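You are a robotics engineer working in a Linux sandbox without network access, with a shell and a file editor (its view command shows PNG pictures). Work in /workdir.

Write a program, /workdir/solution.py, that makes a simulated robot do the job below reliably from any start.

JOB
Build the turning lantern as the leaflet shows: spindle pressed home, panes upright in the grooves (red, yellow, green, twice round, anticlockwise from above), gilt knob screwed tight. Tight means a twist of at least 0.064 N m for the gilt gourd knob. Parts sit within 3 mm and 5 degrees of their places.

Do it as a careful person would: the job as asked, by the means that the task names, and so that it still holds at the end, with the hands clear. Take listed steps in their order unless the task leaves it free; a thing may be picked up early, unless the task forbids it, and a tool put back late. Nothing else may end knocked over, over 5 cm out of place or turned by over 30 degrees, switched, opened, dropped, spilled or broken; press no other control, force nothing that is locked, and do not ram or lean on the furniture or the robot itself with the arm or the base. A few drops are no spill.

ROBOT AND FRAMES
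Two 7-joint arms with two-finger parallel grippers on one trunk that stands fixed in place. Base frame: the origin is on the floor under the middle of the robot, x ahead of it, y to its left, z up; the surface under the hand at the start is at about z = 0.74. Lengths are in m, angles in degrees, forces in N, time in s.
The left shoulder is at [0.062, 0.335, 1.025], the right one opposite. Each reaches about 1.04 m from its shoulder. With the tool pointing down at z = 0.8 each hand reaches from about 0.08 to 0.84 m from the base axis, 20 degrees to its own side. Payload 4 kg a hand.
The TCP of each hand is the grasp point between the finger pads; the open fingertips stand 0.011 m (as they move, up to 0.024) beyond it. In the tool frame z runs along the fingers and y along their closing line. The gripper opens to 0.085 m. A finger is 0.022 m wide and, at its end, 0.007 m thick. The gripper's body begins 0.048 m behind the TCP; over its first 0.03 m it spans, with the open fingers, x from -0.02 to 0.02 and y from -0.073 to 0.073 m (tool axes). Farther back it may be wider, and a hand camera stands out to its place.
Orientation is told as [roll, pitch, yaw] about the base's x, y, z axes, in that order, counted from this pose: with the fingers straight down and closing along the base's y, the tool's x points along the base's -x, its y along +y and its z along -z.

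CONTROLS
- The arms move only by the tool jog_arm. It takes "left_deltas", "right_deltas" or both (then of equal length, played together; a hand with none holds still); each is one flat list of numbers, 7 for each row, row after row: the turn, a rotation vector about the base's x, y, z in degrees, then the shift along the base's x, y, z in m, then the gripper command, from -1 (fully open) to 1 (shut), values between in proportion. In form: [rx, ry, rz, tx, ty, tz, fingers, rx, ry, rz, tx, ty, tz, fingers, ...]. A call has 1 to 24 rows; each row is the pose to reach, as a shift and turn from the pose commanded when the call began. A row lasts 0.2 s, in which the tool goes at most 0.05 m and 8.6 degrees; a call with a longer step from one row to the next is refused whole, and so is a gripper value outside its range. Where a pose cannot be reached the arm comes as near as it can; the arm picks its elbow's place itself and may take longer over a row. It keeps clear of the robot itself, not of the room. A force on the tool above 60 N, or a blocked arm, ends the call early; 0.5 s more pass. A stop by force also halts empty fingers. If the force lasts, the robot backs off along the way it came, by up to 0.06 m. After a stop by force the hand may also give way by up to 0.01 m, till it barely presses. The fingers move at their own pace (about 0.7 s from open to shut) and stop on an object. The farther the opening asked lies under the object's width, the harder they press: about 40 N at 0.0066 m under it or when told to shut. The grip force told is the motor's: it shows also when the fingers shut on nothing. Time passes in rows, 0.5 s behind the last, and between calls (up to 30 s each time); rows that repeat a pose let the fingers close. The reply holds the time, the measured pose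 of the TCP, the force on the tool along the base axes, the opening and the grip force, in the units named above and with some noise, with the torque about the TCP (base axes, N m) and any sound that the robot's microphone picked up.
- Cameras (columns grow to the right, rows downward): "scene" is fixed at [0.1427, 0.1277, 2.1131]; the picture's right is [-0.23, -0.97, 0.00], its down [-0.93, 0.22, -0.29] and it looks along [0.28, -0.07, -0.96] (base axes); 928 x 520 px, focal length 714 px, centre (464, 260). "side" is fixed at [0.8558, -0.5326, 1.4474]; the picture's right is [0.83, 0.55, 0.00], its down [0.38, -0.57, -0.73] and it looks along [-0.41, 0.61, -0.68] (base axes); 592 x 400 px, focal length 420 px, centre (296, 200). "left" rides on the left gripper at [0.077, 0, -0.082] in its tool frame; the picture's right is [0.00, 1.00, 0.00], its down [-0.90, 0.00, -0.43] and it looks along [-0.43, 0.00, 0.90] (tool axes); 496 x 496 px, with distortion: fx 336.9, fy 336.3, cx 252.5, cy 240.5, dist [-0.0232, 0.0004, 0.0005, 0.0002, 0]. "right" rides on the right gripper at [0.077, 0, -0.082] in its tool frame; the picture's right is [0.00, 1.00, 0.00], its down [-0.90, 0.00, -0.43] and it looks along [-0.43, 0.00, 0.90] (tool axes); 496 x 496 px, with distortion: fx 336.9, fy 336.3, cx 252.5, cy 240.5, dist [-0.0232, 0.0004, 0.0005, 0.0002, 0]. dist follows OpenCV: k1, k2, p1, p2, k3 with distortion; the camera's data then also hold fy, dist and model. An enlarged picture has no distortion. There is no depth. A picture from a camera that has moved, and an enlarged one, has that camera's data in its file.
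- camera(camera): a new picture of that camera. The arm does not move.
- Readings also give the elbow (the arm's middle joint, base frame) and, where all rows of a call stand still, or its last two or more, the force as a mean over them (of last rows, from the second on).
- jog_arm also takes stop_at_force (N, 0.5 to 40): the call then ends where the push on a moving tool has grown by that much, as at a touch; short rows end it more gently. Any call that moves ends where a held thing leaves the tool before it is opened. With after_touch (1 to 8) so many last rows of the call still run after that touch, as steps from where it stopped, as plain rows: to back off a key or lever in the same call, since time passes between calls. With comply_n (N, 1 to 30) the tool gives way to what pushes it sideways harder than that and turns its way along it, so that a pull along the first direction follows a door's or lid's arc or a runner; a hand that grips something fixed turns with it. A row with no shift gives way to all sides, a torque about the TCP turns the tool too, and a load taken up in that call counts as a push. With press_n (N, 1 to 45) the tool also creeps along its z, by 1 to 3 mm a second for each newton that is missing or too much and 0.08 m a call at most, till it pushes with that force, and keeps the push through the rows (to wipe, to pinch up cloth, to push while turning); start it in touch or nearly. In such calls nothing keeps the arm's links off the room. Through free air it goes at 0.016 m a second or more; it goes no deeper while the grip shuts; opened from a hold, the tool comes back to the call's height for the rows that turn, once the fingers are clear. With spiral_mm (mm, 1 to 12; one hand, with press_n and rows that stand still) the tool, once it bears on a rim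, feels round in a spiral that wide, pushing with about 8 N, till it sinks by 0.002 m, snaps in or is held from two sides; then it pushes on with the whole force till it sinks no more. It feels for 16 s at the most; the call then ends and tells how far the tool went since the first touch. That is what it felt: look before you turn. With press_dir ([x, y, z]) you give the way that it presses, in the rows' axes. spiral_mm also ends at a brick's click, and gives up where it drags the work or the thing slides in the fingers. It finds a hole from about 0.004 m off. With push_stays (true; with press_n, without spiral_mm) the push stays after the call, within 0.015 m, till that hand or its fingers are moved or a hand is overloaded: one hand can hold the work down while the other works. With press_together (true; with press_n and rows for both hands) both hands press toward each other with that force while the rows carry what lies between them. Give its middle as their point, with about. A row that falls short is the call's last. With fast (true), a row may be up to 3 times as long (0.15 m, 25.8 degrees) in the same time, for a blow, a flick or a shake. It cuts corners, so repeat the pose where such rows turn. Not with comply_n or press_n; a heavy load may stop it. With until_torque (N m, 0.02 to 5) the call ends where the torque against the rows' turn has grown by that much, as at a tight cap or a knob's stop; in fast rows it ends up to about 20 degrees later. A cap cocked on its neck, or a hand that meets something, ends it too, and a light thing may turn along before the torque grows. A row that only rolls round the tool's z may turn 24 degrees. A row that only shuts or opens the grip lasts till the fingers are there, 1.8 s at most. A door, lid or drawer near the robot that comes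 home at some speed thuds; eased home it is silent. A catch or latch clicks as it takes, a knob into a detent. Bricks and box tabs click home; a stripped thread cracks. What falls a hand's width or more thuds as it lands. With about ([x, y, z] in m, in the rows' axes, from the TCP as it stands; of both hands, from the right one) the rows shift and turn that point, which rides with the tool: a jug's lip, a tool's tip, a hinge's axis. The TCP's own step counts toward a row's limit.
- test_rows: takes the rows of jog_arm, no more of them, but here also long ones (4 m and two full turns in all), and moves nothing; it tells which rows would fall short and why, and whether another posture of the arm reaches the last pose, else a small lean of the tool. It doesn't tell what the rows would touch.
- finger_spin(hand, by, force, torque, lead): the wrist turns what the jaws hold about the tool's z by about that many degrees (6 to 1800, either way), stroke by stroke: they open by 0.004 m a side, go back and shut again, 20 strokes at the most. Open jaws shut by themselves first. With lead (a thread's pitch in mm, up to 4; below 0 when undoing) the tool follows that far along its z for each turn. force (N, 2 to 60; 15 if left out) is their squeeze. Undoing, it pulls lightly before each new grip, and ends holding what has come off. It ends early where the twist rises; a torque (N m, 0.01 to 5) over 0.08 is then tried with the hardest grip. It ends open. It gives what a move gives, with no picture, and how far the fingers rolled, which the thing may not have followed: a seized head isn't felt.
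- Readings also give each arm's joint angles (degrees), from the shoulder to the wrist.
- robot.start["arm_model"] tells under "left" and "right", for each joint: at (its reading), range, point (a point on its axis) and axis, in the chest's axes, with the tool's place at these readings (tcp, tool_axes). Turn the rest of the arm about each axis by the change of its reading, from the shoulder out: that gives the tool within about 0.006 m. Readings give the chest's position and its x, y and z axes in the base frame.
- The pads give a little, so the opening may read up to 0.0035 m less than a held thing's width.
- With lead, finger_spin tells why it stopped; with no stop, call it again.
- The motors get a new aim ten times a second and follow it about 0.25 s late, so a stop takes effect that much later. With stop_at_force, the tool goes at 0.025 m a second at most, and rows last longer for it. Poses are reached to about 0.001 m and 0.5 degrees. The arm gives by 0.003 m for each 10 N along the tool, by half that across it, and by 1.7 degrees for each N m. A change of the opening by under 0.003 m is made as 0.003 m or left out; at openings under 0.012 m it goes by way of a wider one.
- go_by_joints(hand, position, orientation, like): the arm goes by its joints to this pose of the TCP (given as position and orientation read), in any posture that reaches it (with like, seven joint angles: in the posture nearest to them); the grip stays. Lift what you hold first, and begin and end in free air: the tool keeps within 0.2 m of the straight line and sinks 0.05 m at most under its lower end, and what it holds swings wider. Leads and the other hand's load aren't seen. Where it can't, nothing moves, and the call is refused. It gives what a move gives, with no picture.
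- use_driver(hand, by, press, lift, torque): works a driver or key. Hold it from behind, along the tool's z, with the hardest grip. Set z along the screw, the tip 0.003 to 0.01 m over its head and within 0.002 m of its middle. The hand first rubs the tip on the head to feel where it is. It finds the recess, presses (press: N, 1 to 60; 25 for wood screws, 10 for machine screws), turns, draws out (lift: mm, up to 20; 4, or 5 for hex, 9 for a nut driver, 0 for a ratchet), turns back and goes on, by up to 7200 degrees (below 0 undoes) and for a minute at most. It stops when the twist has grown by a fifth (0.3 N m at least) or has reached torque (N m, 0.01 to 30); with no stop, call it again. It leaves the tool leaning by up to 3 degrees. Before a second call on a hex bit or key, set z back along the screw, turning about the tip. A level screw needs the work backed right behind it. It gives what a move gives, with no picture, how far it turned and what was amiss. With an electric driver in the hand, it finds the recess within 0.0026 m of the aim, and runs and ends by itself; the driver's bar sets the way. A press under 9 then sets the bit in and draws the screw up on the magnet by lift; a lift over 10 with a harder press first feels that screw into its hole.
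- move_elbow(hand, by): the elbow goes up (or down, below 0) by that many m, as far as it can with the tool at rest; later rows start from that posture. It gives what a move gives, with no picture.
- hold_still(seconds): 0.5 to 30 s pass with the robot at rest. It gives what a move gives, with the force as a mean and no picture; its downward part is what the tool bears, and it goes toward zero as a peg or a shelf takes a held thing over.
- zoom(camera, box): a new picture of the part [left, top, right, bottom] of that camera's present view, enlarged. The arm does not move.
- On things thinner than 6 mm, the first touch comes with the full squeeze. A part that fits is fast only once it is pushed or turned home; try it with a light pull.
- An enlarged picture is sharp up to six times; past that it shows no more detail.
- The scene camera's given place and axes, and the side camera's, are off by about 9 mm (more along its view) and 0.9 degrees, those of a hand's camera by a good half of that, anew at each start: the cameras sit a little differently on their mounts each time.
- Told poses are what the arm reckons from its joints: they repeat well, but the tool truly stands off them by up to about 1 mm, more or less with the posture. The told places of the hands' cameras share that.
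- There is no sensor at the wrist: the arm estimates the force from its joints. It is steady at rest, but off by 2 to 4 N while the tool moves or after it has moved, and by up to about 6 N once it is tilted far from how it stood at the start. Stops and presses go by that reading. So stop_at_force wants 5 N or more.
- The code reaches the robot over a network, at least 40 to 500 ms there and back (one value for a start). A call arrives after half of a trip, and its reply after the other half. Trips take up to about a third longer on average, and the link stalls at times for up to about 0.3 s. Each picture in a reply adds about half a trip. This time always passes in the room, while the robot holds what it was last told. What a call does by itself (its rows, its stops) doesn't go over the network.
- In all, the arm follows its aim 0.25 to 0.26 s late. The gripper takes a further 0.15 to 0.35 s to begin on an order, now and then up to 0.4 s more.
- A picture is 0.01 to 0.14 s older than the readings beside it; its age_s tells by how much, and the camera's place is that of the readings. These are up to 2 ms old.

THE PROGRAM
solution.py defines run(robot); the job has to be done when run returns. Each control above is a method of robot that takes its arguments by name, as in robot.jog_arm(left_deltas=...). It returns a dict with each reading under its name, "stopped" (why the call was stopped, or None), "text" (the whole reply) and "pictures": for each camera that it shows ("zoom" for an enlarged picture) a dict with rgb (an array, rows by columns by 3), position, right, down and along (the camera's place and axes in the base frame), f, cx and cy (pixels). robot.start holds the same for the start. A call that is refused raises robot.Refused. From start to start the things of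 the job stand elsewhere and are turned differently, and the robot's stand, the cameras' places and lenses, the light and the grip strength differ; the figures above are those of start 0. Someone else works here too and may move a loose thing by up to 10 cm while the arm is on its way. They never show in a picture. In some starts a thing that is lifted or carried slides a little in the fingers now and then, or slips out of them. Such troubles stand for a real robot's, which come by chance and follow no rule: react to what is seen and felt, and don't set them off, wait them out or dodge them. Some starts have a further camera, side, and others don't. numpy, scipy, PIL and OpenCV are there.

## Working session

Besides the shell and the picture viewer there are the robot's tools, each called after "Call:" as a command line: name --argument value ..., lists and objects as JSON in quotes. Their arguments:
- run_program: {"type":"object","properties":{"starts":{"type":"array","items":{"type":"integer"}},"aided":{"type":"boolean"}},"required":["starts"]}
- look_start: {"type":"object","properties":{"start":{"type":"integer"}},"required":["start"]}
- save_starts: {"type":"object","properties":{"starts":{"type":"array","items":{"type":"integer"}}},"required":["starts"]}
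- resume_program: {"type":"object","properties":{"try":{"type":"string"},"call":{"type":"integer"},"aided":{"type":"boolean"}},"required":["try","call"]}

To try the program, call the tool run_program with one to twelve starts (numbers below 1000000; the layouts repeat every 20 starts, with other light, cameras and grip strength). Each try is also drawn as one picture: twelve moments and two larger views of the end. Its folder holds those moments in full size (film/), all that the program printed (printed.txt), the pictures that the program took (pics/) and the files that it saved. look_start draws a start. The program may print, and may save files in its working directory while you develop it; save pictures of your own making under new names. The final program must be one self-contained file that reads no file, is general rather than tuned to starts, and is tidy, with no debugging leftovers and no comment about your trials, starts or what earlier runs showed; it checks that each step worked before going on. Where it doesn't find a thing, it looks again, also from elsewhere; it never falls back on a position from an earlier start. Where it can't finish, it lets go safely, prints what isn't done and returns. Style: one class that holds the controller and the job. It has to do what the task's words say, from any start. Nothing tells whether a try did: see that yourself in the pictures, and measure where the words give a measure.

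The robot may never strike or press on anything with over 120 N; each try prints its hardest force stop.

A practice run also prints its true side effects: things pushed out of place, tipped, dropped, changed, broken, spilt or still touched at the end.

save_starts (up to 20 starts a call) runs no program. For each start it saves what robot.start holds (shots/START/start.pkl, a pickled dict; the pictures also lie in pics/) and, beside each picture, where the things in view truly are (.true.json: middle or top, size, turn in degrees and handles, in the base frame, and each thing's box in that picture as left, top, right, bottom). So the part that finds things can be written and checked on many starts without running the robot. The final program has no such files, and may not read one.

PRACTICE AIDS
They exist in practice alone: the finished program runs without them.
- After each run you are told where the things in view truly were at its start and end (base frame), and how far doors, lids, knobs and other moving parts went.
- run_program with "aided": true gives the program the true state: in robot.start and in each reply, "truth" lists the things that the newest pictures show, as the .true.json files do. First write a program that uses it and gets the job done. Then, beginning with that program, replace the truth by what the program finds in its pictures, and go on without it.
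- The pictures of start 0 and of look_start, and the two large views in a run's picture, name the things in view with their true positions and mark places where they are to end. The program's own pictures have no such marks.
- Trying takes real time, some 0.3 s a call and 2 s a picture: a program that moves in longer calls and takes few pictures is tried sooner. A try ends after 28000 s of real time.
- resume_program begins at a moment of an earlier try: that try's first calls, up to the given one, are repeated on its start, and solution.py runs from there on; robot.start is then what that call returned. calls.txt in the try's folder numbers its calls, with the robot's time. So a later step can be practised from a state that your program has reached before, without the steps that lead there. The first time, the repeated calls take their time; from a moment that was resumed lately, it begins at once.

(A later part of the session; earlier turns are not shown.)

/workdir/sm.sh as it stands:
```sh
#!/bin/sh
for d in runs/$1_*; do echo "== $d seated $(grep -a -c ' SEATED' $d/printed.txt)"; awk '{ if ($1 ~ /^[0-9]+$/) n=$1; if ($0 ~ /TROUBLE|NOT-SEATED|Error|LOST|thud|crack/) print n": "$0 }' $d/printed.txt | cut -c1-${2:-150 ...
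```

```bash
cd /workdir && sed -n 1,390p src/d_class.py
```

```text
# ---------------------------------------------------------------- the controller and the job

STEPS = ("tea light", "spindle", "wheel", "post", "pane", "roof", "knob")
COLOURS = ("red", "yellow", "green")
LOOSE = ("leaflet", "base", "roof", "post rack", "pane rack", "wheel") + ("tea light",) * 3 + ("knob",)
# How high over its seat a part is held for a look, and how high it may first touch (mm).
HOVER = {"tea light": (32, 7), "spindle": (30, 14), "wheel": (62, 14), "post": (35, 21),
         "pane": (134, 112), "roof": (30, 15), "knob": (25, 11)}
SUPPORT = 0.4
STUD_FOOT = 0.044
TIGHT = 0.12


class LanternBuilder:
    """Moves the arms, keeps track of the things on the table and builds the lantern."""

    def __init__(self, robot):
        self.robot = robot
        self.arms = [Record(name=name, side=side, shoulder=np.array([0.062, 0.335 * side, 1.025]),
                            mount=CAMERA, parent=None, grip=-1.0, held=None, tint=None,
                            park=pose((0.46, 0.40 * side, 1.10), (0, 0, -90 * side)))
                     for name, side in (("left", 1), ("right", -1))]
        self.things = [Record(kind=kind, parent=None, local=None, seat=None, wrong=[]) for kind in LOOSE]
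        self.base, self.roof, self.knob = (self.all(kind)[0] for kind in ("base", "roof", "knob"))
        for kind, rack, slots in (("spindle", "post rack", [SPINDLE_SLOT]), ("post", "post rack", POST_SLOTS),
                                  ("pane", "pane rack", PANE_SLOTS)):
            self.things += [Record(kind=kind, parent=self.all(rack)[0], local=slot, seat=None, wrong=[])
                            for slot in slots]
        self.table = self.site = None
        self.read(robot.start)

    def all(self, kind):
        return [thing for thing in self.things if thing.kind == kind]

    def standing(self, *but):
        """The things whose places are known and that no hand holds, but for some."""
        left_out = {id(thing) for thing in but} | {id(arm.held) for arm in self.arms}
        return [thing for thing in self.things if id(thing) not in left_out and thing.local is not None
                and (thing.parent is None or thing.parent.local is not None)]

    # ------------------------------------------------------------ moving

    def read(self, reply):
        for arm in self.arms:
            if arm.name + "_position" in reply:
                arm.local = pose(reply[arm.name + "_position"], reply[arm.name + "_orientation"])
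                arm.opening = reply[arm.name + "_opening"]
                arm.joints = reply[arm.name + "_joint angles"]
                arm.force = np.array(reply[arm.name + "_wrist_force"])

    def call(self, control, **arguments):
        try:
            reply = getattr(self.robot, control)(**arguments)
        except self.robot.Refused as refusal:
            raise RuntimeError(f"{control} was refused: {refusal}") from None
        self.read(reply)
        return reply

    def follow(self, arm, frames, **options):
        """Leads the hand through poses; tells whether it was stopped on the way."""
        for first in range(0, len(frames), 22):
            rows = [[*turn_of(frame @ inv(arm.local)), *(frame[:3, 3] - arm.local[:3, 3]), arm.grip]
                    for frame in frames[first:first + 22]]
            reply = self.call("jog_arm", **{arm.name + "_deltas": np.ravel(rows).tolist()}, **options)
            if arm.held is not None and not self.grips(arm, arm.held):
                self.lose(arm)
            if reply["stopped"]:
                return True
        return False

    def move(self, arm, *targets, step=0.04, turn=7.5, **options):
        """Goes straight from pose to pose; tells whether the hand was stopped."""
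        corners = np.array([coordinates(frame) for frame in (arm.local, *targets)])
        corners[:, 5] = np.unwrap(corners[:, 5], period=360)
        rows = in_steps(corners, step, turn)
        return self.follow(arm, frames_of(np.vstack([rows, rows[-1]])), **options)

    def set_opening(self, arm, opening):
        arm.grip = float(np.clip(1 - 2 * opening / 0.085, -1, 1))
        self.call("jog_arm", **{arm.name + "_deltas": [0, 0, 0, 0, 0, 0, arm.grip] * 2})

    @staticmethod
    def grips(arm, part):
        return -0.0025 < arm.opening - part.width < 0.0025

    @staticmethod
    def lose(arm):
        part, arm.held = arm.held, None
        part.parent, part.local, part.lost_at = None, None, where(part)
        raise RuntimeError(f"the {part.kind} slipped out of the fingers")

    def clearance(self, frames, opening, held=None, but=()):
        """For each pose, the least gap between the hand, with what it holds, and the things about."""
        spheres = hand_spheres(opening)
        above_table = (placed(frames, spheres[:, :3])[..., 2] - spheres[:, 3] - TABLE)[:, spheres[:, 3] > 0.01]
        if held is not None:
            points = apply(held.local, part_points(held.kind))
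            spheres = np.vstack([spheres, np.column_stack([points, np.zeros(len(points))])])
        points = placed(frames, spheres[:, :3])
        near = [thing for thing in self.standing(*but) if thing.kind == "leaflet"
                or np.linalg.norm(frames[:, :2, 3] - where(thing)[:2, 3], axis=1).min() < 0.35]
        return np.minimum(gaps(points, spheres[:, 3], near), above_table.min(1))

    def rate(self, arm, frames, opening, but=()):
        """How good each pose is for an arm: about 1 at best, far below 0 if it cannot be had."""
        frames = np.array(frames)
        stretch, bend, roll = posture(arm, frames)
        gap = self.clearance(frames, opening, but=but)
        wrist = frames[:, :3, 3] + WRIST * frames[:, :3, 2]
        score = (np.minimum(gap, 0.016) / 0.016 - 0.4 * ramp(stretch, 0.64, REACH) - 0.5 * ramp(bend, 30, 12)
                 - 3 * ramp(wrist[:, 0], 0.27, 0.17) - 3 * ramp(-arm.side * wrist[:, 1], 0.2, 0.35)
                 - np.maximum(np.abs(roll) - 125, 0) ** 2 / 45 ** 2 - np.abs(roll + arm.side * arm.joints[6]) / 900)
        return score - 10 * (gap < 0.001) - 10 * ((stretch > REACH + 0.004) | (stretch < 0.27)
                                                  | (bend > 113) | (bend < 12))

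    def travel(self, arm, target, opening=None):
        """Goes through free air: up, across and down, as low as clears everything."""
        for other in self.arms:
            if other is not arm and apart(other.local, other.park) > 0.02 and target is not arm.park:
                self.travel(other, other.park, None if other.held else 0.085)
        start, goal = coordinates(arm.local), coordinates(target)
        bearings = [np.degrees(np.arctan2(*(row[:2] - arm.shoulder[:2])[::-1])) for row in (start, goal)]
        turn = posture(arm, target[None])[2][0] + arm.side * arm.joints[6] + bearings[1] - bearings[0]
        goal[5] += 360 * round((start[5] + turn - goal[5]) / 360)
        spans = {arm.opening, opening or arm.opening}
        options = []
        for height in [0, *np.arange(max(start[2], goal[2]), 1.21, 0.015)]:
            over = [np.where(np.arange(6) == 2, max(height, row[2]), row) for row in (start, goal)]
            path = within_reach(arm, frames_of(in_steps(over, 0.012, 10)))
            gap = min(self.clearance(path, span, arm.held).min() for span in spans)
            options.append((min(gap, 0.018), -height, over))
            if gap >= 0.018:
                break
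        over = max(options, key=lambda option: option[:2])[2]
        rows = [in_steps(leg, 0.045) for leg in ((start, over[0]), over, (over[1], goal))
                if np.abs(leg[1] - leg[0]).max() > 1e-4] or [goal[None]]
        rows = np.vstack([np.vstack([leg, leg[-1]]) for leg in rows] + [goal])
        if opening is not None:
            arm.grip = 1 - 2 * opening / 0.085
        frames = within_reach(arm, frames_of(rows))
        if self.follow(arm, frames):
            raise RuntimeError(f"the {arm.name} arm was stopped on its way")
        miss = inv(frames[-1]) @ arm.local
        if np.linalg.norm(miss[:3, 3]) > 0.01 or np.linalg.norm(turn_of(miss)) > 4:
            raise RuntimeError(f"the {arm.name} arm fell short")

    # ------------------------------------------------------------ looking

    def look(self, arm, points=None, margin=0.0):
        """An enlarged picture of some points, or of all that the hand's camera sees."""
        frame = arm.local @ arm.mount
        low, size = np.zeros(2), 496
        if points is not None:
            points = np.reshape(points, (-1, 3))
            pixels = project(Record(frame=frame, f=337, centre=np.array([252.5, 240.5])), points)
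            pad = 337 * margin / np.linalg.norm(points.mean(0) - frame[:3, 3]) + 6
            first, last = np.clip(pixels.min(0) - pad, 0, 496), np.clip(pixels.max(0) + pad, 0, 496)
            size = int(np.clip((last - first).max(), 84, 496))
            low = np.clip((first + last - size) / 2, 0, 496 - size)
        box_px = [int(low[0]), int(low[1]), int(low[0]) + size, int(low[1]) + size]
        picture = self.call("zoom", camera=arm.name, box=box_px)["pictures"]["zoom"]
        view = Record(rgb=picture["rgb"], frame=frame, f=picture["f"], hand=arm.local, cache={},
                      centre=np.array([picture["cx"], picture["cy"]]), covers=[(fingers(arm.opening), arm.local)])
        view.tint = table_tint(view, arm.tint)
        if arm.tint is None:
            arm.tint = view.tint
        return view

    def look_at(self, arm, *things, margin=0.01):
        return self.look(arm, np.vstack([apply(where(thing), np.vstack(BULKS[thing.kind].corners))
                                         for thing in things]), margin)

    def overview(self):
        """A picture from the scene camera."""
        picture = self.call("camera", camera="scene")["pictures"]["scene"]
        frame = pose(picture["position"])
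        frame[:3, :3] = Rotation.from_matrix(np.transpose([picture[k] for k in ("right", "down", "along")])).as_matrix()
        view = Record(rgb=picture["rgb"], frame=frame, f=picture["f"], cache={}, covers=[],
                      centre=np.array([picture["cx"], picture["cy"]]))
        view.tint = table_tint(view)
        return view

    def inside(self, thing):
        return [part for part in self.things if part.parent is thing]

    def measure(self, views, thing, spread, guess=None, axes=None, whole=False):
        """Fits a thing's model to views, alone or whole, with all that stands in it."""
        guess = where(thing) if guess is None else guess
        shape = joined([(SHAPES[thing.kind], np.eye(4))]
                       + [(SHAPES[part.kind], part.local) for part in self.inside(thing) if whole])
        about = self.standing(thing) + [arm.held for arm in self.arms if arm.held and arm.held is not thing]
        others = [(SHAPES[other.kind], where(other)) for other in about
                  if apart(where(other), guess) < 0.2 and other.kind != "leaflet"
                  and not (whole and other.parent is thing)]
        return fit(views, shape, guess, spread, axes, others)

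    @staticmethod
    def put(thing, frame):
        """Notes where a thing is."""
        thing.local = frame if thing.parent is None else inv(where(thing.parent)) @ frame

    def survey(self, exact=()):
        """Finds the things on the table roughly, with both arms out of the way."""
        for arm in self.arms:
            self.travel(arm, arm.park, None if arm.held else 0.085)
        scene = self.overview()
        if any(thing is self.base for thing in exact):
            score, seen = spot(scene, "base", where(self.base)[:2, 3], 0.17, count=1)[0]
            if score > 0.5 and apart(seen, where(self.base)) < 0.04:
                scene.frame[:2, 3] += where(self.base)[:2, 3] - seen[:2, 3]
        self.table = table_outline(scene)
        self.site = where(self.base) if exact else None
        wanted = [thing for thing in self.things if thing.kind in LOOSE and thing.parent is None
                  and not any(thing is known for known in exact)]
        views = [scene] + [self.look(arm) for arm in self.arms]
        sightings = [(score, frame, kind) for kind in {thing.kind for thing in wanted} for view in views
                     for score, frame in spot(view, kind, step=0.003 if kind in GRASPS else 0.005, count=5)]
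        self.assign(wanted, sightings, 0.66)
        for arm, x, y in [(arm, x, y) for x, y in ((0.33, 0.2), (0.56, 0.2), (0.5, 0.52)) for arm in self.arms]:
            missing = [thing for thing in wanted if thing.local is None]
            if missing:
                self.travel(arm, pose((x, y * arm.side, 1.1), (0, 0, -50 * arm.side)), 0.085)
                view = self.look(arm)
                sightings += [(score, frame, kind) for kind in {thing.kind for thing in missing}
                              for score, frame in spot(view, kind, count=5)]
                self.assign(wanted, sightings, 0.66)
        self.assign(wanted, sightings, 0.45)

    def assign(self, wanted, sightings, least):
        """Gives things the best sightings that do not lie in other things."""
        for thing in wanted:
            thing.local, thing.exact = None, False
        for score, frame, kind in sorted(sightings, key=lambda item: -item[0]):
            thing = next((thing for thing in wanted if thing.kind == kind and thing.local is None), None)
            if thing is None or score < least or any(apart(frame, place) < 0.02 for place in thing.wrong):
                continue
            points = apply(frame, TEMPLATES[kind].regions[0][1] * (0.6 * MM, 0.6 * MM, 0) + (0, 0, 0.01))
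            points = np.vstack([points, points.mean(0)])
            if gaps(points[None], 0, self.standing())[0] > 0:
                thing.local = frame

    def find_base(self, view, spread):
        """Fits the base to a view without knowing how it is turned."""
        guess = spot(view, "base", where(self.base)[:2, 3], 0.22, 0.002, 1)[0][1]
        return max((self.measure([view], self.base, spread, guess @ spin(yaw)) for yaw in (0, 60)),
                   key=lambda found: found.support)

    def calibrate(self, arm):
        """Finds how the hand's camera sits on its mount, from views of the base."""
        stands = ((-110, 0.0, 0.19), (-110, 0.07, 0.25), (-30, -0.05, 0.19), (40, 0.0, 0.26), (110, 0.04, 0.19))
        shots = []
        for roll, aside, height in stands[::-arm.side]:
            centre = where(self.base)[:3, 3]
            bearing = np.degrees(np.arctan2(*(centre - arm.shoulder)[1::-1]))
            hand = pose(centre, (0, 0, bearing + 180 + roll)) @ shift(0, aside, height)
            while self.clearance(within_reach(arm, hand[None]), arm.opening)[0] < 0.03 and hand[2, 3] < 1.1:
                hand = shift(-0.01, 0, 0.01) @ hand
            self.travel(arm, hand)
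            view = self.look_at(arm, self.base, margin=0.03)
            found = self.find_base(view, (6, 6, 9, 0.7, 0.7, 3))
            if found.support > SUPPORT:
                self.put(self.base, grounded(found.pose))
                shots.append((view, found.pose))
        return self.solve_mount(arm, shots) if len(shots) >= 4 else False

    def solve_mount(self, arm, shots):
        """The mount and the base's place that explain all views; tells whether they agree."""
        base, pairs = where(self.base), []
        for view, frame in shots:
            frame = frame @ spin(120 * round((yaw_of(base) - yaw_of(frame)) / 120))
            pairs.append((view, matches(view, frame, outline(view, SHAPES["base"], frame), 2.0)))

        def unpack(values):
            return (CAMERA @ twist(values[:6] * (MM, MM, MM, 1, 1, 1)),
                    base @ twist([values[6] * MM, values[7] * MM, 0, 0, 0, values[8]]))

        def errors(values):
            mount, frame = unpack(values)
            for view, _ in pairs:
                view.frame = view.hand @ mount
            return [misfit(view, frame, match) * np.sqrt(match.weight) for view, match in pairs]

        values = np.zeros(9)
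        for scale in (10, 1):
            values = least_squares(lambda v: np.concatenate(errors(v)), values, loss="soft_l1", f_scale=scale).x
        if max(np.percentile(np.abs(error), 70) for error in errors(values)) > 1.0:
            return False
        arm.mount, self.base.local = unpack(values)
        return True

    def locate_rack(self, arm, rack):
        """Measures a rack with what stands in it."""
        frame = where(rack)
        bearing = np.degrees(np.arctan2(*(frame[:3, 3] - arm.shoulder)[1::-1]))
        stands = [pose(frame[:3, 3], (0, 0, bearing + yaw)) @ shift(-0.03, 0, 0.27) for yaw in range(60, 301, 30)]
        stands = within_reach(arm, np.array(stands))
        self.travel(arm, stands[self.rate(arm, stands, 0.085).argmax()], 0.085)
        view = self.look_at(arm, rack, *self.inside(rack), margin=0.03)
        guesses = [frame] + [seen for _, seen in spot(view, rack.kind, frame[:2, 3], 0.22, count=1)]
        found = max((self.measure([view], rack, (18, 18, 0, 0, 0, 6), guess, whole=True) for guess in guesses),
                    key=lambda result: result.support)
        if found.support < 0.25:
            raise RuntimeError(f"the {rack.kind} is not where it was seen")
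        rack.local, rack.exact = found.pose, True

    def locate_base(self, arm):
        """Measures the base under the hand; gives the view."""
        view = self.look_at(arm, self.base, *[arm.held] * (arm.held is not None))
        covered = self.roof.parent is not None
        found = self.measure([view], self.base, (4, 4, 0, 0, 0, 2), whole=covered)
        if found.support < SUPPORT:
            view = self.look(arm)
            moved = self.find_base(view, (6, 6, 0, 0, 0, 4))
            moved.pose = moved.pose @ spin(120 * round((yaw_of(where(self.base)) - yaw_of(moved.pose)) / 120))
            found = max(found, moved, key=lambda result: result.support)
        if found.support < SUPPORT - 0.1:
            raise RuntimeError("the base is not where it was seen")
        self.put(self.base, found.pose)
        return view

    def locate(self, arm, part):
        """Measures a part under the hand; tells whether it is there."""
        if part is self.base:
            return bool(self.locate_base(arm))
        frame = where(part)
        if part.parent is not None:
            view = self.look_at(arm, part, margin=0.008)
            spread = {"post": (5, 5, 0, 1, 1, 2), "pane": (4, 4, 0, 3, 0.3, 2), "roof": (5, 5, 0, 1, 1, 2)}
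            found = self.measure([view], part, spread.get(part.kind, (5, 5, 0, 1, 1, 0)))
            if part.kind == "pane":
                part.colour = pane_colour(view, found.pose)
        else:
            view = self.look_at(arm, part, margin=0.025)
            found = self.recognise(view, part, frame, 0.06)
            if found.support < SUPPORT:
                found = self.recognise(self.look(arm), part, frame, 0.16)
        if found.support < SUPPORT:
            return False
        if part.parent is not None:
            part.parent.local = shift(*(found.pose - frame)[:2, 3] * 0.7) @ part.parent.local
            found.pose = level(found.pose)
        self.put(part, found.pose)
        return True

    def recognise(self, view, part, frame, within):
        """The best fit of a loose part near a place, in any way that it may rest."""
        results = [Record(support=0.0)]
        for name, resting, spread in RESTING[part.kind]:
            if lean_of(frame @ inv(resting)) < 5:
                results.append(self.measure([view], part, spread, frame, frame @ inv(resting)))
            size = np.linalg.norm(TEMPLATES[name].regions[-1][1], axis=1).max() * MM
            seen = [place for score, place in spot(view, name, frame[:2, 3], within + size, 0.0015, 2)
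                    if score > 0.4 and apart(place, frame) < within * 1.4]
            results += [self.measure([view], part, spread, place @ resting, place) for place in seen]
        return max(results, key=lambda found: found.support - (found.support and apart(found.pose, frame)))

    def inspect(self, arm, part, views):
        """Measures how a part sits in the fingers."""
        turns = part.kind in ("post", "pane", "roof")
        slack = min(apply(part.local, np.vstack(SHAPES[part.kind].corners))[:, 2].max() + finger_reach(arm.opening), 0.03)
        firm, slid = (self.measure(views, part, spread, guess, arm.local @ shift(0, 0, -0.012))
                      for spread, guess in (((1.5, 0.7, 1.2, 0.7, 1.2, turns), where(part)),
                                            ((1.5, 1, 500 * slack, 1, 2, 2 * turns), arm.local @ shift(0, 0, -slack / 2) @ part.local)))
        found = slid if slid.support > firm.support + 0.04 else firm
        if found.support < SUPPORT - 0.1:
            raise RuntimeError(f"the {part.kind} is not seen in the fingers")
        self.put(part, found.pose)

    # ------------------------------------------------------------ taking and placing

    def take(self, arm, part, hands):
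        """Takes a part with the best of some hand poses, which are given in its frame."""
        width, opening = grasp_for(part).width, grasp_for(part).opening
        for _ in range(4):
            frames = np.array([where(part) @ hand for hand in hands])
            top = apply(where(part), np.vstack(BULKS[part.kind].corners))[:, 2].max()
            lifts = top + 0.036 - frames[:, 2, 3]
            scores = self.rate(arm, frames, opening, but=[part])
            best = scores.argmax()
            if scores[best] < -5:
                raise RuntimeError(f"the {part.kind} cannot be reached")
            self.travel(arm, raised(frames[best], lifts[best]), opening)
            if not self.locate(arm, part):
                part.wrong.append(where(part))
                raise RuntimeError(f"the {part.kind} is not where it was seen")
            grip = min(hands, key=lambda hand: np.linalg.norm(turn_of(where(part) @ hand @ inv(frames[best]))))
            target = where(part) @ grip
            if apart(target, frames[best]) > 0.015 or self.rate(arm, [target], opening, but=[part])[0] < -5:
```

```bash
cd /workdir && sed -n 391,765p src/d_class.py; cat src/z_dev.py
```

```text
                continue
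            over = within_reach(arm, raised(target, lifts[best] - 0.006)[None])[0]
            self.move(arm, over)
            if not self.move(arm, target, step=0.005, stop_at_force=9):
                self.set_opening(arm, width - 0.008)
                part.width = width
                if self.grips(arm, part):
                    part.home = Record(parent=part.parent, pose=where(part))
                    arm.held, part.parent, part.local, part.width = part, arm, inv(grip), arm.opening
                    return
                self.set_opening(arm, opening)
            self.move(arm, over)
        raise RuntimeError(f"the {part.kind} could not be gripped")

    def lift(self, arm):
        """Lifts what was just taken straight out of its rack or off the table."""
        self.move(arm, raised(arm.local, 0.024), step=0.008)

    def release(self, arm, parent):
        """Lets go of what the hand holds."""
        part, frame = arm.held, where(arm.held)
        arm.held, part.parent = None, parent
        self.put(part, frame)
        self.set_opening(arm, part.width + 0.012)

    def rise(self, arm):
        self.move(arm, within_reach(arm, raised(arm.local, 0.045)[None])[0], step=0.048)

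    def on_table(self, points, margin):
        """Which points lie that far inside the table's edge."""
        return (points[:, :2] @ self.table[:, :2].T + self.table[:, 2]).max(1) < -margin

    def put_down(self, arm, resting, next_hand):
        """Sets the held part on a free place, so that it rests as given and suits its next grip."""
        part = arm.held
        size = np.linalg.norm(apply(resting, np.vstack(BULKS[part.kind].corners))[:, :2], axis=1).max()
        points = ground((0.5, 0), (0.26, 0.55), 0.025, 0.01).reshape(-1, 3)
        room = gaps(points[:, None], size, self.standing())
        lantern = np.min([np.linalg.norm(points - frame[:3, 3], axis=1) for frame in (where(self.base), self.site)], 0)
        worth = (12 * np.minimum(room, 0.06) + 12 * np.minimum(lantern - size, 0.22)
                 - np.linalg.norm(points - where(part)[:3, 3], axis=1))
        reach = np.linalg.norm((points - arm.shoulder)[:, :2], axis=1)
        free = np.flatnonzero(self.on_table(points, size + 0.04) & (room > 0.015) & (lantern > size + 0.12)
                              & (reach > 0.3) & (reach < 0.66))
        free = free[np.argsort(-worth[free])[:36]]
        if not len(free):
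            raise RuntimeError(f"there is no room to put the {part.kind} down")
        places = np.array([pose((*points[k, :2], TABLE), (0, 0, yaw)) @ resting
                           for k in free for yaw in range(0, 360, 30)])
        scores = np.repeat(worth[free], 12) + sum(self.rate(arm, places @ hand, part.width + 0.016)
                                                  for hand in (inv(part.local), next_hand))
        target = places[scores.argmax()] @ inv(part.local)
        self.travel(arm, raised(target, 0.016))
        self.move(arm, raised(target, -0.0003), step=0.002, stop_at_force=7)
        if where(part)[2, 3] - places[0, 2, 3] > 0.004:
            self.move(arm, raised(target, 0.03))
            raise RuntimeError(f"the {part.kind} met something on its way down")
        self.release(arm, None)
        self.rise(arm)
        part.local = places[scores.argmax()]

    def best_grip(self, part, hands):
        """The score of the best of some hand poses on a part, and the arm for it."""
        frames = [where(part) @ hand for hand in hands]
        return max(((self.rate(arm, frames, grasp_for(part).opening, but=[part]).max()
                     + 2 * arm.side * where(part)[1, 3], arm) for arm in self.arms), key=lambda option: option[0])

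    def visit(self, part):
        """Has a close look at a loose part from above."""
        hands = [inv(where(part)) @ pose(where(part)[:3, 3], (0, 0, yaw)) @ shift(-0.01, 0, 0.16) for yaw in ALL_ROUND]
        arm = min(self.arms, key=lambda arm: np.linalg.norm(where(part)[:3, 3] - arm.shoulder))
        frames = within_reach(arm, where(part) @ np.array(hands))
        self.travel(arm, frames[self.rate(arm, frames, 0.085).argmax()], 0.085)
        if not self.locate(arm, part):
            part.wrong.append(where(part))
            raise RuntimeError(f"the {part.kind} is not where it was seen")

    def put_aside(self, part):
        """Moves a loose part to a free place; a lying knob is stood up if the hand can get at it for that."""
        self.visit(part)
        plan = grasp_for(part)
        hands, resting, next_hand = all_hands(plan), np.eye(4), GRASPS[part.kind].hands[0]
        if plan is GRASPS["lying knob"]:
            if self.best_grip(part, [TIPPING_GRIP])[0] > 0.5:
                hands = [TIPPING_GRIP]
            else:
                resting, next_hand = KNOB_LYING, TIPPING_GRIP
        arm = self.best_grip(part, hands)[1]
        self.take(arm, part, hands)
        self.lift(arm)
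        self.put_down(arm, resting, next_hand)

    def drag(self, whole, handles, offset):
        """Slides a thing over the table by the best of some handles: itself or parts that stand in it."""
        inside = [whole] + self.inside(whole)
        options = []
        for arm, handle in [(arm, handle) for arm in self.arms for handle in handles]:
            plan = GRASPS[handle.kind]
            frames = where(handle) @ np.array(all_hands(plan))
            scores = (self.rate(arm, frames, plan.opening, but=[handle])
                      + self.rate(arm, offset @ frames, plan.opening, but=inside))
            options.append((scores.max(), arm, handle, all_hands(plan)[scores.argmax()]))
        _, arm, handle, hand = max(options, key=lambda option: option[0])
        parent = handle.parent
        self.take(arm, handle, [hand])
        start = arm.local
        self.move(arm, offset @ start, step=0.005, stop_at_force=15)
        if parent is not None:
            parent.local, parent.exact = shift(*(arm.local - start)[:2, 3]) @ parent.local, False
        self.release(arm, parent)
        self.rise(arm)
        handle.local = level(handle.local) if parent is not None else grounded(handle.local)

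    def overreach(self, points):
        """How much too far these places of the base are for an arm to work at all its seats."""
        return np.max([np.linalg.norm((points - arm.shoulder)[..., :2], axis=-1) - limit
                       for arm, limit in zip(self.arms, (0.605, 0.585))], axis=0)

    def make_room(self):
        """Slides the base to where both arms reach all of it, and first clears its way."""
        self.site = where(self.base)
        start = self.site[:3, 3] + 0.01 * UP
        if self.overreach(start) < 0.008:
            return
        sites = ground((0.48, 0), (0.1, 0.2), 0.008, 0.01).reshape(-1, 3)
        sites = sites[self.overreach(sites) < 0]
        paths = start + (sites - start)[:, None] * np.linspace(0.2, 1, 5)[:, None]
        about = [thing for thing in self.standing(self.base) if thing.parent is None]
        small = [thing for thing in about if thing.kind in ("tea light", "wheel", "knob")]
        large = [thing for thing in about if thing.kind not in ("tea light", "wheel", "knob")]
        in_the_way = np.array([gaps(paths, 0.102, [thing]) < 0.012 for thing in small]).reshape(-1, len(sites))
        cost = (np.linalg.norm(sites - start, axis=1) + 0.04 * in_the_way.sum(0) + ~self.on_table(sites, 0.11)
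                - 3 * np.minimum(gaps(paths, 0.102, large), 0.02) - np.minimum(gaps(paths[:, -1:], 0.102, large), 0.05))
        best = cost.argmin()
        self.site = pose((*sites[best, :2], TABLE))
        for thing, blocks in zip(small, in_the_way[:, best]):
            if blocks:
                self.put_aside(thing)
        tall = [part for part in self.things if part.seat is not None and part.kind != "tea light"]
        top = max(tall, key=lambda part: STEPS.index(part.kind), default=self.base)
        self.drag(self.base, [part for part in tall if part.kind == top.kind] or [self.base],
                  shift(*(self.site - where(self.base))[:2, 3]))

    def draw_nearer(self, arm, rack):
        """Draws a rack a little nearer if its farthest part is at the end of the arm's reach."""
        parts = self.inside(rack)
        way = max(((arm.shoulder - where(part)[:3, 3])[:2] for part in parts), key=np.linalg.norm)
        if np.linalg.norm(way) > 0.695:
            self.drag(rack, parts, shift(*unit(way) * (np.linalg.norm(way) - 0.682)))
            self.locate_rack(arm, rack)

    def free_seats(self, part):
        """The numbers of the seats that a part may go to."""
        taken = [other.seat for other in self.all(part.kind)]
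        return [k for k in range(len(SEATS[part.kind])) if k not in taken
                and (part.kind != "pane" or getattr(part, "colour", None) in (None, COLOURS[k % 3]))]

    def best_seat(self, arm, part, hand):
        """The score, number and turn of the seat that suits a hand best; hand is in the part's frame."""
        options = [(k, turn) for k in self.free_seats(part) for turn in GRASPS[part.kind].turns]
        if not options:
            raise RuntimeError(f"no seat is left for the {part.kind}")
        frames = [where(self.base) @ SEATS[part.kind][k] @ spin(turn) @ hand for k, turn in options]
        scores = self.rate(arm, frames, GRASPS[part.kind].width + 0.012, but=[part] + [self.roof] * (part is self.knob))
        return scores.max(), *options[scores.argmax()]

    def choose(self, part):
        """The score, the arm and the hand poses that suit both a part's place and its seat."""
        plan, choices = GRASPS[part.kind], []
        for arm in self.arms:
            for hand in plan.hands:
                hands = [spin(turn) @ hand for turn in plan.turns]
                score = self.rate(arm, [where(part) @ h for h in hands], plan.opening, but=[part]).max()
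                choices.append((score + self.best_seat(arm, part, hand)[0] + 2 * arm.side * where(part)[1, 3],
                                arm, hands))
        return max(choices, key=lambda choice: choice[0])

    def fetch(self, part):
        """Takes a part from its place; gives the arm that holds it."""
        _, arm, hands = self.choose(part)
        if part.parent is not None and not getattr(part.parent, "exact", False):
            self.locate_rack(arm, part.parent)
            self.draw_nearer(arm, part.parent)
        self.take(arm, part, hands)
        self.lift(arm)
        return arm

    def sight(self, arm, part, seat):
        """Measures the held part and what it goes into; gives the pose that the part is to take."""
        wide = self.locate_base(arm)
        target = where(self.base) @ seat
        if part.kind == "pane":
            posts = sorted(self.all("post"), key=lambda post: apart(where(post), target))[:2]
            tops = [apply(where(post), [(0, 0, 0.125), (0, 0, 0.145)]) for post in posts]
            close = self.look(arm, np.vstack(tops + [apply(where(part), block((-0.032, 0.032), (0,), (0,)))]), 0.014)
            for post in posts:
                seen = self.measure([close, wide], post, (0.3, 0.3, 0, 1.5, 1.5, 1.5), axes=where(post) @ shift(0, 0, 0.01))
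                if seen.support > SUPPORT - 0.1:
                    self.put(post, seen.pose)
            wide = self.look_at(arm, part, margin=0.006)
        elif part.kind == "post":
            close = self.look(arm, [where(part)[:3, 3], apply(target, (0, 0, 0.02))], 0.022)
        else:
            close = self.look_at(arm, part, margin=0.012)
        self.inspect(arm, part, [wide, close] if part.kind in ("post", "pane") else [close, wide])
        if part is self.knob:
            seen = self.measure([wide, close], self.roof, (2, 2, 1, 0.5, 0.5, 1))
            if seen.support > SUPPORT - 0.1:
                self.put(self.roof, seen.pose)
                target = pose(apply(seen.pose, (0, 0, STUD_FOOT)), (0, 0, yaw_of(target)))
        return target

    def lower(self, arm, part, target, heights, step, force):
        """Lowers the held part over its seat, with the hand's turn as it is; tells whether it was stopped."""
        foot = where(part)[:3, 3]
        return self.move(arm, *[shift(*(target[:3, 3] + height * UP - foot)) @ arm.local for height in heights],
                         step=step, stop_at_force=force)

    def insert(self, arm, part):
        """Brings the held part to a free seat and sets it in."""
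        hover, entry = (value * MM for value in HOVER[part.kind])
        _, number, turn = self.best_seat(arm, part, inv(part.local))
        seat = SEATS[part.kind][number] @ spin(turn)
        for attempt in range(4):
            for _ in range(3):
                stand = raised(where(self.base) @ seat @ inv(part.local), hover)
                self.travel(arm, stand) if attempt == 0 else self.move(arm, stand)
                target = self.sight(arm, part, seat)
                offset = inv(raised(target, hover)) @ where(part)
                if np.linalg.norm(offset[:3, 3]) < 0.01 and np.linalg.norm(turn_of(offset)) < 4:
                    break
            if part.kind == "pane":
                done = self.slide_pane(arm, part, target, attempt)
            else:
                self.move(arm, raised(target @ inv(part.local), entry + 0.005), step=0.015)
                done = {"spindle": self.press_spindle, "knob": self.start_knob}.get(part.kind, self.set_down)(
                    arm, part, target, entry)
            if done:
                part.seat = number
                self.release(arm, self.base)
                return
            self.move(arm, raised(arm.local, target[2, 3] + hover - where(part)[2, 3]), step=0.015)
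        raise RuntimeError(f"the {part.kind} does not go in")

    def set_down(self, arm, part, target, entry):
        self.lower(arm, part, target, (entry + 0.002, -0.0003), 0.002, 7)
        return where(part)[2, 3] - target[2, 3] < 0.002

    def press_spindle(self, arm, part, target, entry):
        self.lower(arm, part, target, (entry + 0.002, 0.002), 0.002, 7)
        if where(part)[2, 3] - target[2, 3] > entry - 0.003:
            return False
        for _ in range(3):
            reply = self.call("jog_arm", **{arm.name + "_deltas": [0, 0, 0, 0, 0, 0, arm.grip] * 12}, press_n=45)
            if "snap" in reply.get("heard", ""):
                break
        return True

    def slide_pane(self, arm, part, target, attempt):
        """Sets a pane between the tops of its two posts and slides it down."""
        posts = sorted(self.all("post"), key=lambda post: apart(where(post), target))[:2]
        tops = [apply(inv(target) @ where(post), (0, 0, 0.13)) for post in posts]
        middle = (tops[0] + tops[1]) / 2
        line = (tops[0] - tops[1]) * np.sign(tops[0][0] - tops[1][0])
        mouth = target @ pose((middle[0], middle[1], 0), (0, 0, np.degrees(np.arctan2(line[1], line[0]))))
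        self.move(arm, raised(mouth @ inv(part.local), 0.118), step=0.015)
        if self.lower(arm, part, mouth, (0.115, 0.104), 0.0012, 6):
            return False
        self.move(arm, *[raised(target @ inv(part.local), height) for height in (0.05, 0.0005)], step=0.006,
                  stop_at_force=10)
        return where(part)[2, 3] - target[2, 3] < 0.03

    def start_knob(self, arm, part, target, entry):
        """Sets the knob on its stud and gives it a first turn."""
        self.lower(arm, part, target, (entry + 0.002, 0), 0.001, 6)
        if where(part)[2, 3] - target[2, 3] > entry - 0.002:
            return False
        self.turn_knob(arm)
        return True

    def turn_knob(self, arm):
        """Gives the knob a turn; tells whether it is tight."""
        reply = self.call("finger_spin", hand=arm.name, by=360, force=15, torque=TIGHT, lead=1.0)
        return "rose to the torque" in (reply["stopped"] or "")

    def tighten(self, arm):
        """Screws the knob down, setting the hand on it anew for each turn."""
        plan, tight = GRASPS["knob"], False
        for _ in range(16):
            self.set_opening(arm, plan.opening)
            found = self.measure([self.look_at(arm, self.knob)], self.knob, (1.5, 1.5, 4, 2, 2, 0))
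            if found.support < SUPPORT - 0.1:
                break
            self.put(self.knob, level(found.pose))
            if tight and found.pose[2, 3] - where(self.roof)[2, 3] < STUD_FOOT + 0.0025:
                return
            self.move(arm, pose(found.pose[:3, 3], (0, 0, yaw_of(arm.local))) @ plan.hands[0], step=0.01)
            tight = self.turn_knob(arm)
        raise RuntimeError("the knob is not screwed tight")

    def seated(self, arm, part):
        """Tells by a look whether a part sits in its seat."""
        seat = where(self.base) @ SEATS[part.kind][part.seat]
        turns = part.kind in ("post", "pane", "roof")
        guess = seat @ spin(yaw_of(inv(seat) @ where(part)))
        found = self.measure([self.look_at(arm, part)], part, (1.5, 1.5, 4, 2, 2, 2 * turns), guess)
        offset = inv(guess) @ found.pose
        self.put(part, guess if found.support < SUPPORT else guess @ twist(found.step * (1, 1, 0, 1, 1, 1)))
        return found.support > SUPPORT - 0.1 and np.linalg.norm(offset[:3, 3]) < (0.006 if part.kind == 'pane' else 0.003) and lean_of(offset) < 4.5

    def install(self, part):
        """Puts a part in its place, from wherever it is."""
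        arm = next((arm for arm in self.arms if arm.held is part), None)
        if arm is None:
            if part.local is None:
                raise RuntimeError(f"the {part.kind} is not found")
            if part.kind != "tea light" or self.choose(part)[0] < -3:
                self.make_room()
            if part.kind == "post" and self.knob.local is not None and apart(where(self.knob), self.site) < 0.21:
                self.put_aside(self.knob)
            if part is self.knob:
                self.visit(part)
                for _ in range(3):
                    if grasp_for(part) is GRASPS["lying knob"]:
                        self.put_aside(part)
            arm = self.fetch(part)
        self.insert(arm, part)
        if part is self.knob:
            self.tighten(arm)
        self.rise(arm)
        if not self.seated(arm, part):
            print("not seated", part.kind)

    def recover(self):
        """Draws the hands back and looks for the things anew."""
        for arm in self.arms:
            if arm.local[2, 3] < 1.05:
                self.rise(arm)
        self.survey(exact=[self.base])

    # ------------------------------------------------------------ the job

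    def prepare(self):
        """Parks the arms, finds the things and calibrates the hands' cameras."""
        for arm in self.arms:
            self.call("go_by_joints", hand=arm.name, position=arm.park[:3, 3].tolist(),
                      orientation=[0, 0, -90 * arm.side], like=[-10, 15, 0, 85, 0, 80, -80])
        self.survey()
        for arm in self.arms:
            if not any(self.calibrate(arm) for _ in range(3)):
                raise RuntimeError(f"the {arm.name} camera could not be calibrated")
        self.survey(exact=[self.base])

    def build(self):
        self.prepare()
        self.build_rest()

    def build_rest(self):
        for kind in STEPS:
            for part in self.all(kind):
                for attempt in range(3):
                    try:
                        if part.seat is None:
                            self.install(part)
                    except RuntimeError as trouble:
                        print("TROUBLE", trouble)
                        self.recover()
                if part.seat is None:
                    raise RuntimeError("gave up")
        for arm in self.arms:
            self.travel(arm, arm.park, 0.085)


def run(robot):
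    LanternBuilder(robot).build()


# ================================================================ DEV ONLY
import pickle, time, traceback, os, warnings
warnings.filterwarnings('ignore','Gimbal')
def show(T): return '['+' '.join(f'{v:.1f}' for v in T[:3,3]*1000)+'|'+' '.join(f'{v:.1f}' for v in Rotation.from_matrix(T[:3,:3]).as_euler('xyz',degrees=True))+']'
def draw(view,items):
    im=view.rgb[...,::-1].copy()
    for shape,frame,others in items:
        s=outline(view,shape,frame,others,250)
        if len(s[0])<3: continue
        m=matches(view,frame,s,2.0); px=project(view,apply(frame,s[0]))
        for p,w,o in zip(px,m.weight/s[2],m.offset):
            cv2.circle(im,(int(round(p[0]*16)),int(round(p[1]*16))),16,(0,255,0) if w>.4 and abs(o)<1.2 else (255,0,255),-1,cv2.LINE_AA,4)
    return im
class Dev(LanternBuilder):
    n=0; nf=0; t=0; depth=0
    def log(s,*a): print(f'{s.n:4d} {s.t:6.1f}',*a)
    def call(s,control,**k):
        r=super().call(control,**k); s.n+=1; s.t=r.get('time_s',s.t)
        if control in('zoom','camera'): return r
        arm=s.arms[0] if 'left_deltas' in k or k.get('hand')=='left' else s.arms[1]
        o={a:b for a,b in k.items() if 'deltas' not in a and a!='hand'}; rows=len(k.get(arm.name+'_deltas',[]))//7
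        s.log(' ',control[:3],arm.name[0],rows,o if control!='go_by_joints' and o else '',show(arm.local),'w%.1f'%(arm.opening*1000),'F',arm.force.tolist(),'j3 %d j7 %d'%(arm.joints[2],arm.joints[6]) if lean_of(arm.local)<10 else str([round(q) for q in arm.joints]),('STOP '+str(r['stopped'])[10:60]) if r['stopped'] else '')
        extra={a:b for a,b in r.items() if not a.startswith(('left','right','chest','stopped')) and a not in('text','stopped','time_s','pictures','truth')}
        if extra: s.log('    ',extra)
        return r
    def measure(s,views,thing,spread,guess=None,axes=None,whole=False):
        g0=where(thing) if guess is None else guess; t=time.process_time(); f=super().measure(views,thing,spread,guess,axes,whole); s.nf+=1
        shape=joined([(SHAPES[thing.kind],np.eye(4))]+[(SHAPES[q.kind],q.local) for q in s.inside(thing)]) if whole else None
        held=any(a.held is thing for a in s.arms)
        s.log('  fit#%d'%s.nf,thing.kind,'HELD '+show(inv(views[0].hand)@f.pose) if held else show(f.pose),'step',(f.step*(1e3,1e3,1e3,1,1,1)).round(1).tolist(),'sup %.2f n%d t%.1f'%(f.support,f.shown,time.process_time()-t))
        near=[o for o in s.things if o is not thing and o.local is not None and (o.parent is None or o.parent.local is not None) and (shape is None or o.parent is not thing) and apart(where(o),f.pose)<.2]
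        others=[(SHAPES[o.kind],where(o)) for o in near]
        for i,v in enumerate(views): cv2.imwrite(f'fit{s.nf:03d}{"abc"[i]}.jpg',draw(v,[(shape or SHAPES[thing.kind],f.pose,others)]))
        pickle.dump(Record(kind=thing.kind,guess=g0,spread=spread,axes=axes,result=f,held=held,inside=[(q.kind,q.local) for q in s.inside(thing)] if whole else [],others=[(o.kind,where(o)) for o in near],
            views=[Record(rgb=int(v.rgb.sum(dtype=np.int64)),frame=v.frame,f=v.f,centre=v.centre,hand=v.hand,tint=v.tint,opening=v.opening) for v in views]),open(f'fit{s.nf:03d}.pkl','wb'))
        return f
    def look(s,arm,*a,**k):
        v=super().look(arm,*a,**k); v.opening=arm.opening; return v
    def survey(s,*a,**k):
        super().survey(*a,**k); s.log('SURVEY',*[f'{t.kind} {show(where(t)) if t.local is not None else None};' for t in s.things if t.parent is None])
    def solve_mount(s,arm,shots):
        ok=super().solve_mount(arm,shots); s.log('MOUNT',arm.name,ok,show(inv(CAMERA)@arm.mount),show(s.base.local)); return ok
    def seated(s,arm,part):
        ok=super().seated(arm,part); s.log('SEATED' if ok else 'NOT-SEATED',part.kind,part.seat); return ok
    def install(s,part):
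        s.log('INSTALL',part.kind); s.save(); return super().install(part)
    def save(s):
        robot,s.robot=s.robot,None; pickle.dump({k:v for k,v in s.__dict__.items()},open(f'state{s.n:04d}.pkl','wb')); s.robot=robot
def run(robot):
    b=Dev(robot)
    try:
        DEV_MAIN(b)
    except Exception:
        traceback.print_exc(file=__import__('sys').stdout)
    print(' '*3000)
def DEV_MAIN(b): b.build()
```

```bash
cd /workdir && cat ld.py lay.py x_skip.py mont.py; ls runs | tr '\n' ' '
```

```text
import pickle,sys,importlib.util,numpy as np
spec=importlib.util.spec_from_file_location('solution','/workdir/solution.py'); S=importlib.util.module_from_spec(spec); sys.modules['solution']=S; spec.loader.exec_module(S)
globals().update({k:v for k,v in S.__dict__.items() if not k.startswith('__')})
def load(f):
    b=Dev.__new__(Dev); b.__dict__.update(pickle.load(open(f,'rb'))); return b
np.set_printoptions(precision=3,suppress=True,linewidth=170)
import json,glob,cv2
def pv(run,name,arm,opening=0.04):
    d=glob.glob(f'runs/{run}*')[0]; j=json.load(open(f'{d}/pics/{name}_zoom.json'))
    fr=pose(j['position']); fr[:3,:3]=Rotation.from_matrix(np.transpose([j[k] for k in('right','down','along')])).as_matrix()
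    hand=fr@inv(CAMERA)
    v=Record(rgb=cv2.imread(f'{d}/pics/{name}_zoom.png')[...,::-1].copy(),frame=hand@arm.mount,f=j['f'],hand=hand,cache={},centre=np.array([j['cx'],j['cy']]),covers=[(fingers(opening),hand)])
    v.tint=table_tint(v,arm.tint); return v
def fitrec(d,n):
    """the saved inputs of fit n of run folder d"""
    r=pickle.load(open(f'{d}/fit{n:03d}.pkl','rb'))
    for v in r.views:
        v.rgb=picsum(d)[v.rgb]; v.rgb=cv2.imread(v.rgb)[...,::-1].copy(); v.cache={}; v.covers=[(fingers(v.opening),v.hand)]
    r.others=[(SHAPES[k],p) for k,p in r.others]
    return r
_ps={}
def picsum(d):
    if d not in _ps: _ps[d]={int(cv2.imread(f).sum(dtype=np.int64)):f for f in glob.glob(f'{d}/pics/*zoom.png')}
    return _ps[d]
def tune(make,p,steps,cases,rounds=3):
    """coordinate search over model parameters; cases: (views,guess,spread,axes,others)"""
    def score(p):
        sh=make(p); return np.mean([refine(v,sh,g,np.array(s,float)*(MM,MM,MM,1,1,1),g if a is None else a,o,np.zeros(6)).support for v,g,s,a,o in cases])
    best=score(p); print('start',round(best,3))
    for r in range(rounds):
        for k in steps:
            for d in (1,-1,2,-2):
                q=dict(p); q[k]=round(p[k]+d*steps[k]/2**r,3); sc=score(q)
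                if sc>best+1e-3: best,p=sc,q
        print(round(best,3),p)
    return p
from ld import *
def scene(k):
    st=pickle.load(open(f'shots/{k}/start.pkl','rb')); p=st['pictures']['scene']
    fr=pose(p['position']); fr[:3,:3]=Rotation.from_matrix(np.transpose([p[q] for q in('right','down','along')])).as_matrix()
    v=Record(rgb=p['rgb'],frame=fr,f=p['f'],cache={},covers=[],centre=np.array([p['cx'],p['cy']])); v.tint=table_tint(v); return v
if __name__=='__main__':
  ims=[]
  for k in range(20):
    v=scene(k); T={}
    for f in glob.glob(f'shots/{k}/pics/*.true.json'):
        j=json.load(open(f)); j=j if isinstance(j,list) else j.get('things',j)
        for t in j: T[(t['name'],tuple(next(v for q,v in t.items() if q.startswith(('mid','cent','top','pos')))))]=t
    g=lambda n:np.array([p for (a,p) in T if n in a])
    B=g('base')[0][:2]; L=np.array([.062,.335]); R=L*(1,-1)
    d=lambda P,S: np.linalg.norm(P[:,:2]-S,axis=1).max() if len(P) else 0
    print(k,'base',B,'dL %.3f dR %.3f'%(np.linalg.norm(B-L),np.linalg.norm(B-R)),'posts %.3f panes %.3f'%(d(g('post'),L),d(g('pane'),R)),'wheel',g('wheel')[:,:2].ravel())
    im=sampled(v,v.rgb,ground((.55,0),(.36,.5),.0028,.015))[::-1,::-1,::-1].copy(); cv2.putText(im,str(k),(4,22),0,.8,(0,0,255),2)
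    for S,r in((L,.605),(R,.585)): cv2.circle(im,(int((.5-S[1])/.0028),int((.91-S[0])/.0028)),int(r/.0028),(0,255,0),1)
    ims.append(im)
  cv2.imwrite('v/m.jpg',np.vstack([np.hstack(ims[i:i+4]) for i in range(0,20,4)]))

def DEV_MAIN(b):
    b.prepare()
    for kind in STEPS:
        for part in b.all(kind):
            for attempt in range(3):
                try:
                    if part.seat is None:
                        b.install(part)
                except RuntimeError as trouble:
                    print("TROUBLE", trouble)
                    part.wrong=[]
                    if 'slipped' in str(trouble):
                        b.log('LOST', part.kind, show(part.lost_at), 'home', show(part.home.pose)); b.save()
                    b.recover()
                    if 'slipped' in str(trouble) and part.home.parent is not None:
                        if attempt>0: break
                        part.parent=part.home.parent; b.put(part,part.home.pose)
                    elif part.kind in('post','pane','spindle') and 'not where' in str(trouble):
                        part.parent=part.local=None
                        break
            if part.seat is None and kind in ('spindle',): return
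        if kind=='post' and any(p.seat is None for p in b.all(kind)): return
        if kind=='roof' : pass
    for arm in b.arms:
        b.travel(arm, arm.park, 0.085)
import sys, cv2, numpy as np
def mont(files, cols, out, scale=1.0):
    ims=[cv2.imread(f) if isinstance(f,str) else f for f in files]
    ims=[cv2.resize(i,None,fx=scale,fy=scale,interpolation=cv2.INTER_AREA if scale<1 else cv2.INTER_CUBIC) for i in ims]
    h=max(i.shape[0] for i in ims); w=max(i.shape[1] for i in ims)
    rows=(len(ims)+cols-1)//cols
    M=np.zeros((rows*h,cols*w,3),np.uint8)
    for k,i in enumerate(ims):
        M[k//cols*h:k//cols*h+i.shape[0],k%cols*w:k%cols*w+i.shape[1]]=i
    cv2.imwrite(out,M)
if __name__=='__main__':
    mont(sys.argv[4:],int(sys.argv[2]),sys.argv[1],float(sys.argv[3]))
002_start0 003_start0 004_start0 005_start0 006_start0 007_start0 008_start20 008_start21 008_start22 008_start23 008_start24 008_start25 008_start26 008_start27 008_start28 008_start29 009_start0 010_start0 011_start0 012_start0 013_start0 014_start0 015_start0 016_start0 017_start0 018_start0 019_start21 019_start22 019_start23 019_start24 019_start25 019_start26 020_start27 020_start28 020_start29 020_start30 020_start31 020_start32 020_start33 020_start34 020_start35 020_start36 020_start37 020_start38 021_start25 
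```

```bash
cd /workdir && ./sm.sh 020 && python3 mont.py v/m.jpg 2 1.0 runs/020_start30/pics/335_zoom.png runs/020_start37/pics/351_zoom.png; ls runs/020_start28/pics | tail -12; ls runs/019_start24/pics | tail; ls runs/020_start31/pics | tail
```

```text
== runs/020_start27 seated 19
254: TROUBLE the pane does not go in
== runs/020_start28 seated 12
258: TROUBLE the pane does not go in
297: TROUBLE the pane does not go in
336: TROUBLE the pane does not go in
343:  343  721.0      {'heard': 'thud'}
343: TROUBLE the pane slipped out of the fingers
343:     raise RuntimeError(f"the {part.kind} slipped out of the fingers")
343: RuntimeError: the pane slipped out of the fingers
343:     b.log('LOST', part.kind, show(part.lost_at), 'home', show(part.home.pose)); b.save()
343: AttributeError: 'types.SimpleNamespace' object has no attribute 'lost_at'
== runs/020_start29 seated 19
== runs/020_start30 seated 17
42: TROUBLE the tea light slipped out of the fingers
42:   42  123.7 LOST tea light [479.5 -9.5 802.3|0.1 -0.0 3.3] home [457.2 -15.6 740.0|0.0 0.0 0.0]
289: TROUBLE the pane slipped out of the fingers
289:  289  632.8 LOST pane [641.5 -285.7 904.7|0.2 0.0 86.3] home [642.3 -285.5 744.0|0.0 0.0 86.2]
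299: TROUBLE the pane is not where it was seen
348: TROUBLE the roof slipped out of the fingers
348:  348  759.1 LOST roof [465.2 421.4 764.2|0.1 -0.1 35.2] home [465.3 420.7 740.0|0.0 0.0 35.1]
425:  425 1092.3 NOT-SEATED knob 0
== runs/020_start31 seated 3
86:   86  190.1      {'heard': 'thud'}
86: TROUBLE the knob slipped out of the fingers
86:     raise RuntimeError(f"the {part.kind} slipped out of the fingers")
86: RuntimeError: the knob slipped out of the fingers
86:     b.log('LOST', part.kind, show(part.lost_at), 'home', show(part.home.pose)); b.save()
86: AttributeError: 'types.SimpleNamespace' object has no attribute 'lost_at'
== runs/020_start32 seated 18
35: TROUBLE the tea light cannot be reached
40: TROUBLE the tea light cannot be reached
45: TROUBLE the tea light cannot be reached
== runs/020_start33 seated 18
402:  402 1007.6 NOT-SEATED knob 0
== runs/020_start34 seated 18
321:  321  632.1      {'heard': 'thud'}
321: TROUBLE the roof slipped out of the fingers
321:  321  632.1 LOST roof [403.5 418.6 930.4|0.2 -0.3 45.9] home [403.5 418.4 740.0|0.0 0.0 45.9]
413:  413  974.2 NOT-SEATED knob 0
== runs/020_start35 seated 19
== runs/020_start36 seated 19
== runs/020_start37 seated 18
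302: TROUBLE the pane slipped out of the fingers
302:  302  603.4 LOST pane [531.2 -368.8 904.5|0.2 -0.1 91.8] home [531.3 -367.9 744.0|0.0 0.0 91.6]
313: TROUBLE the pane is not where it was seen
== runs/020_start38 seated 19
372_zoom.json
372_zoom.png
373_zoom.json
373_zoom.png
374_zoom.json
374_zoom.png
383_scene.json
383_scene.png
384_zoom.json
384_zoom.png
385_zoom.json
385_zoom.png
345_zoom.json
345_zoom.png
346_zoom.json
346_zoom.png
349_scene.json
349_scene.png
350_zoom.json
350_zoom.png
351_zoom.json
351_zoom.png
088_zoom.json
088_zoom.png
089_zoom.json
089_zoom.png
095_zoom.json
095_zoom.png
098_zoom.json
098_zoom.png
100_zoom.json
100_zoom.png
```

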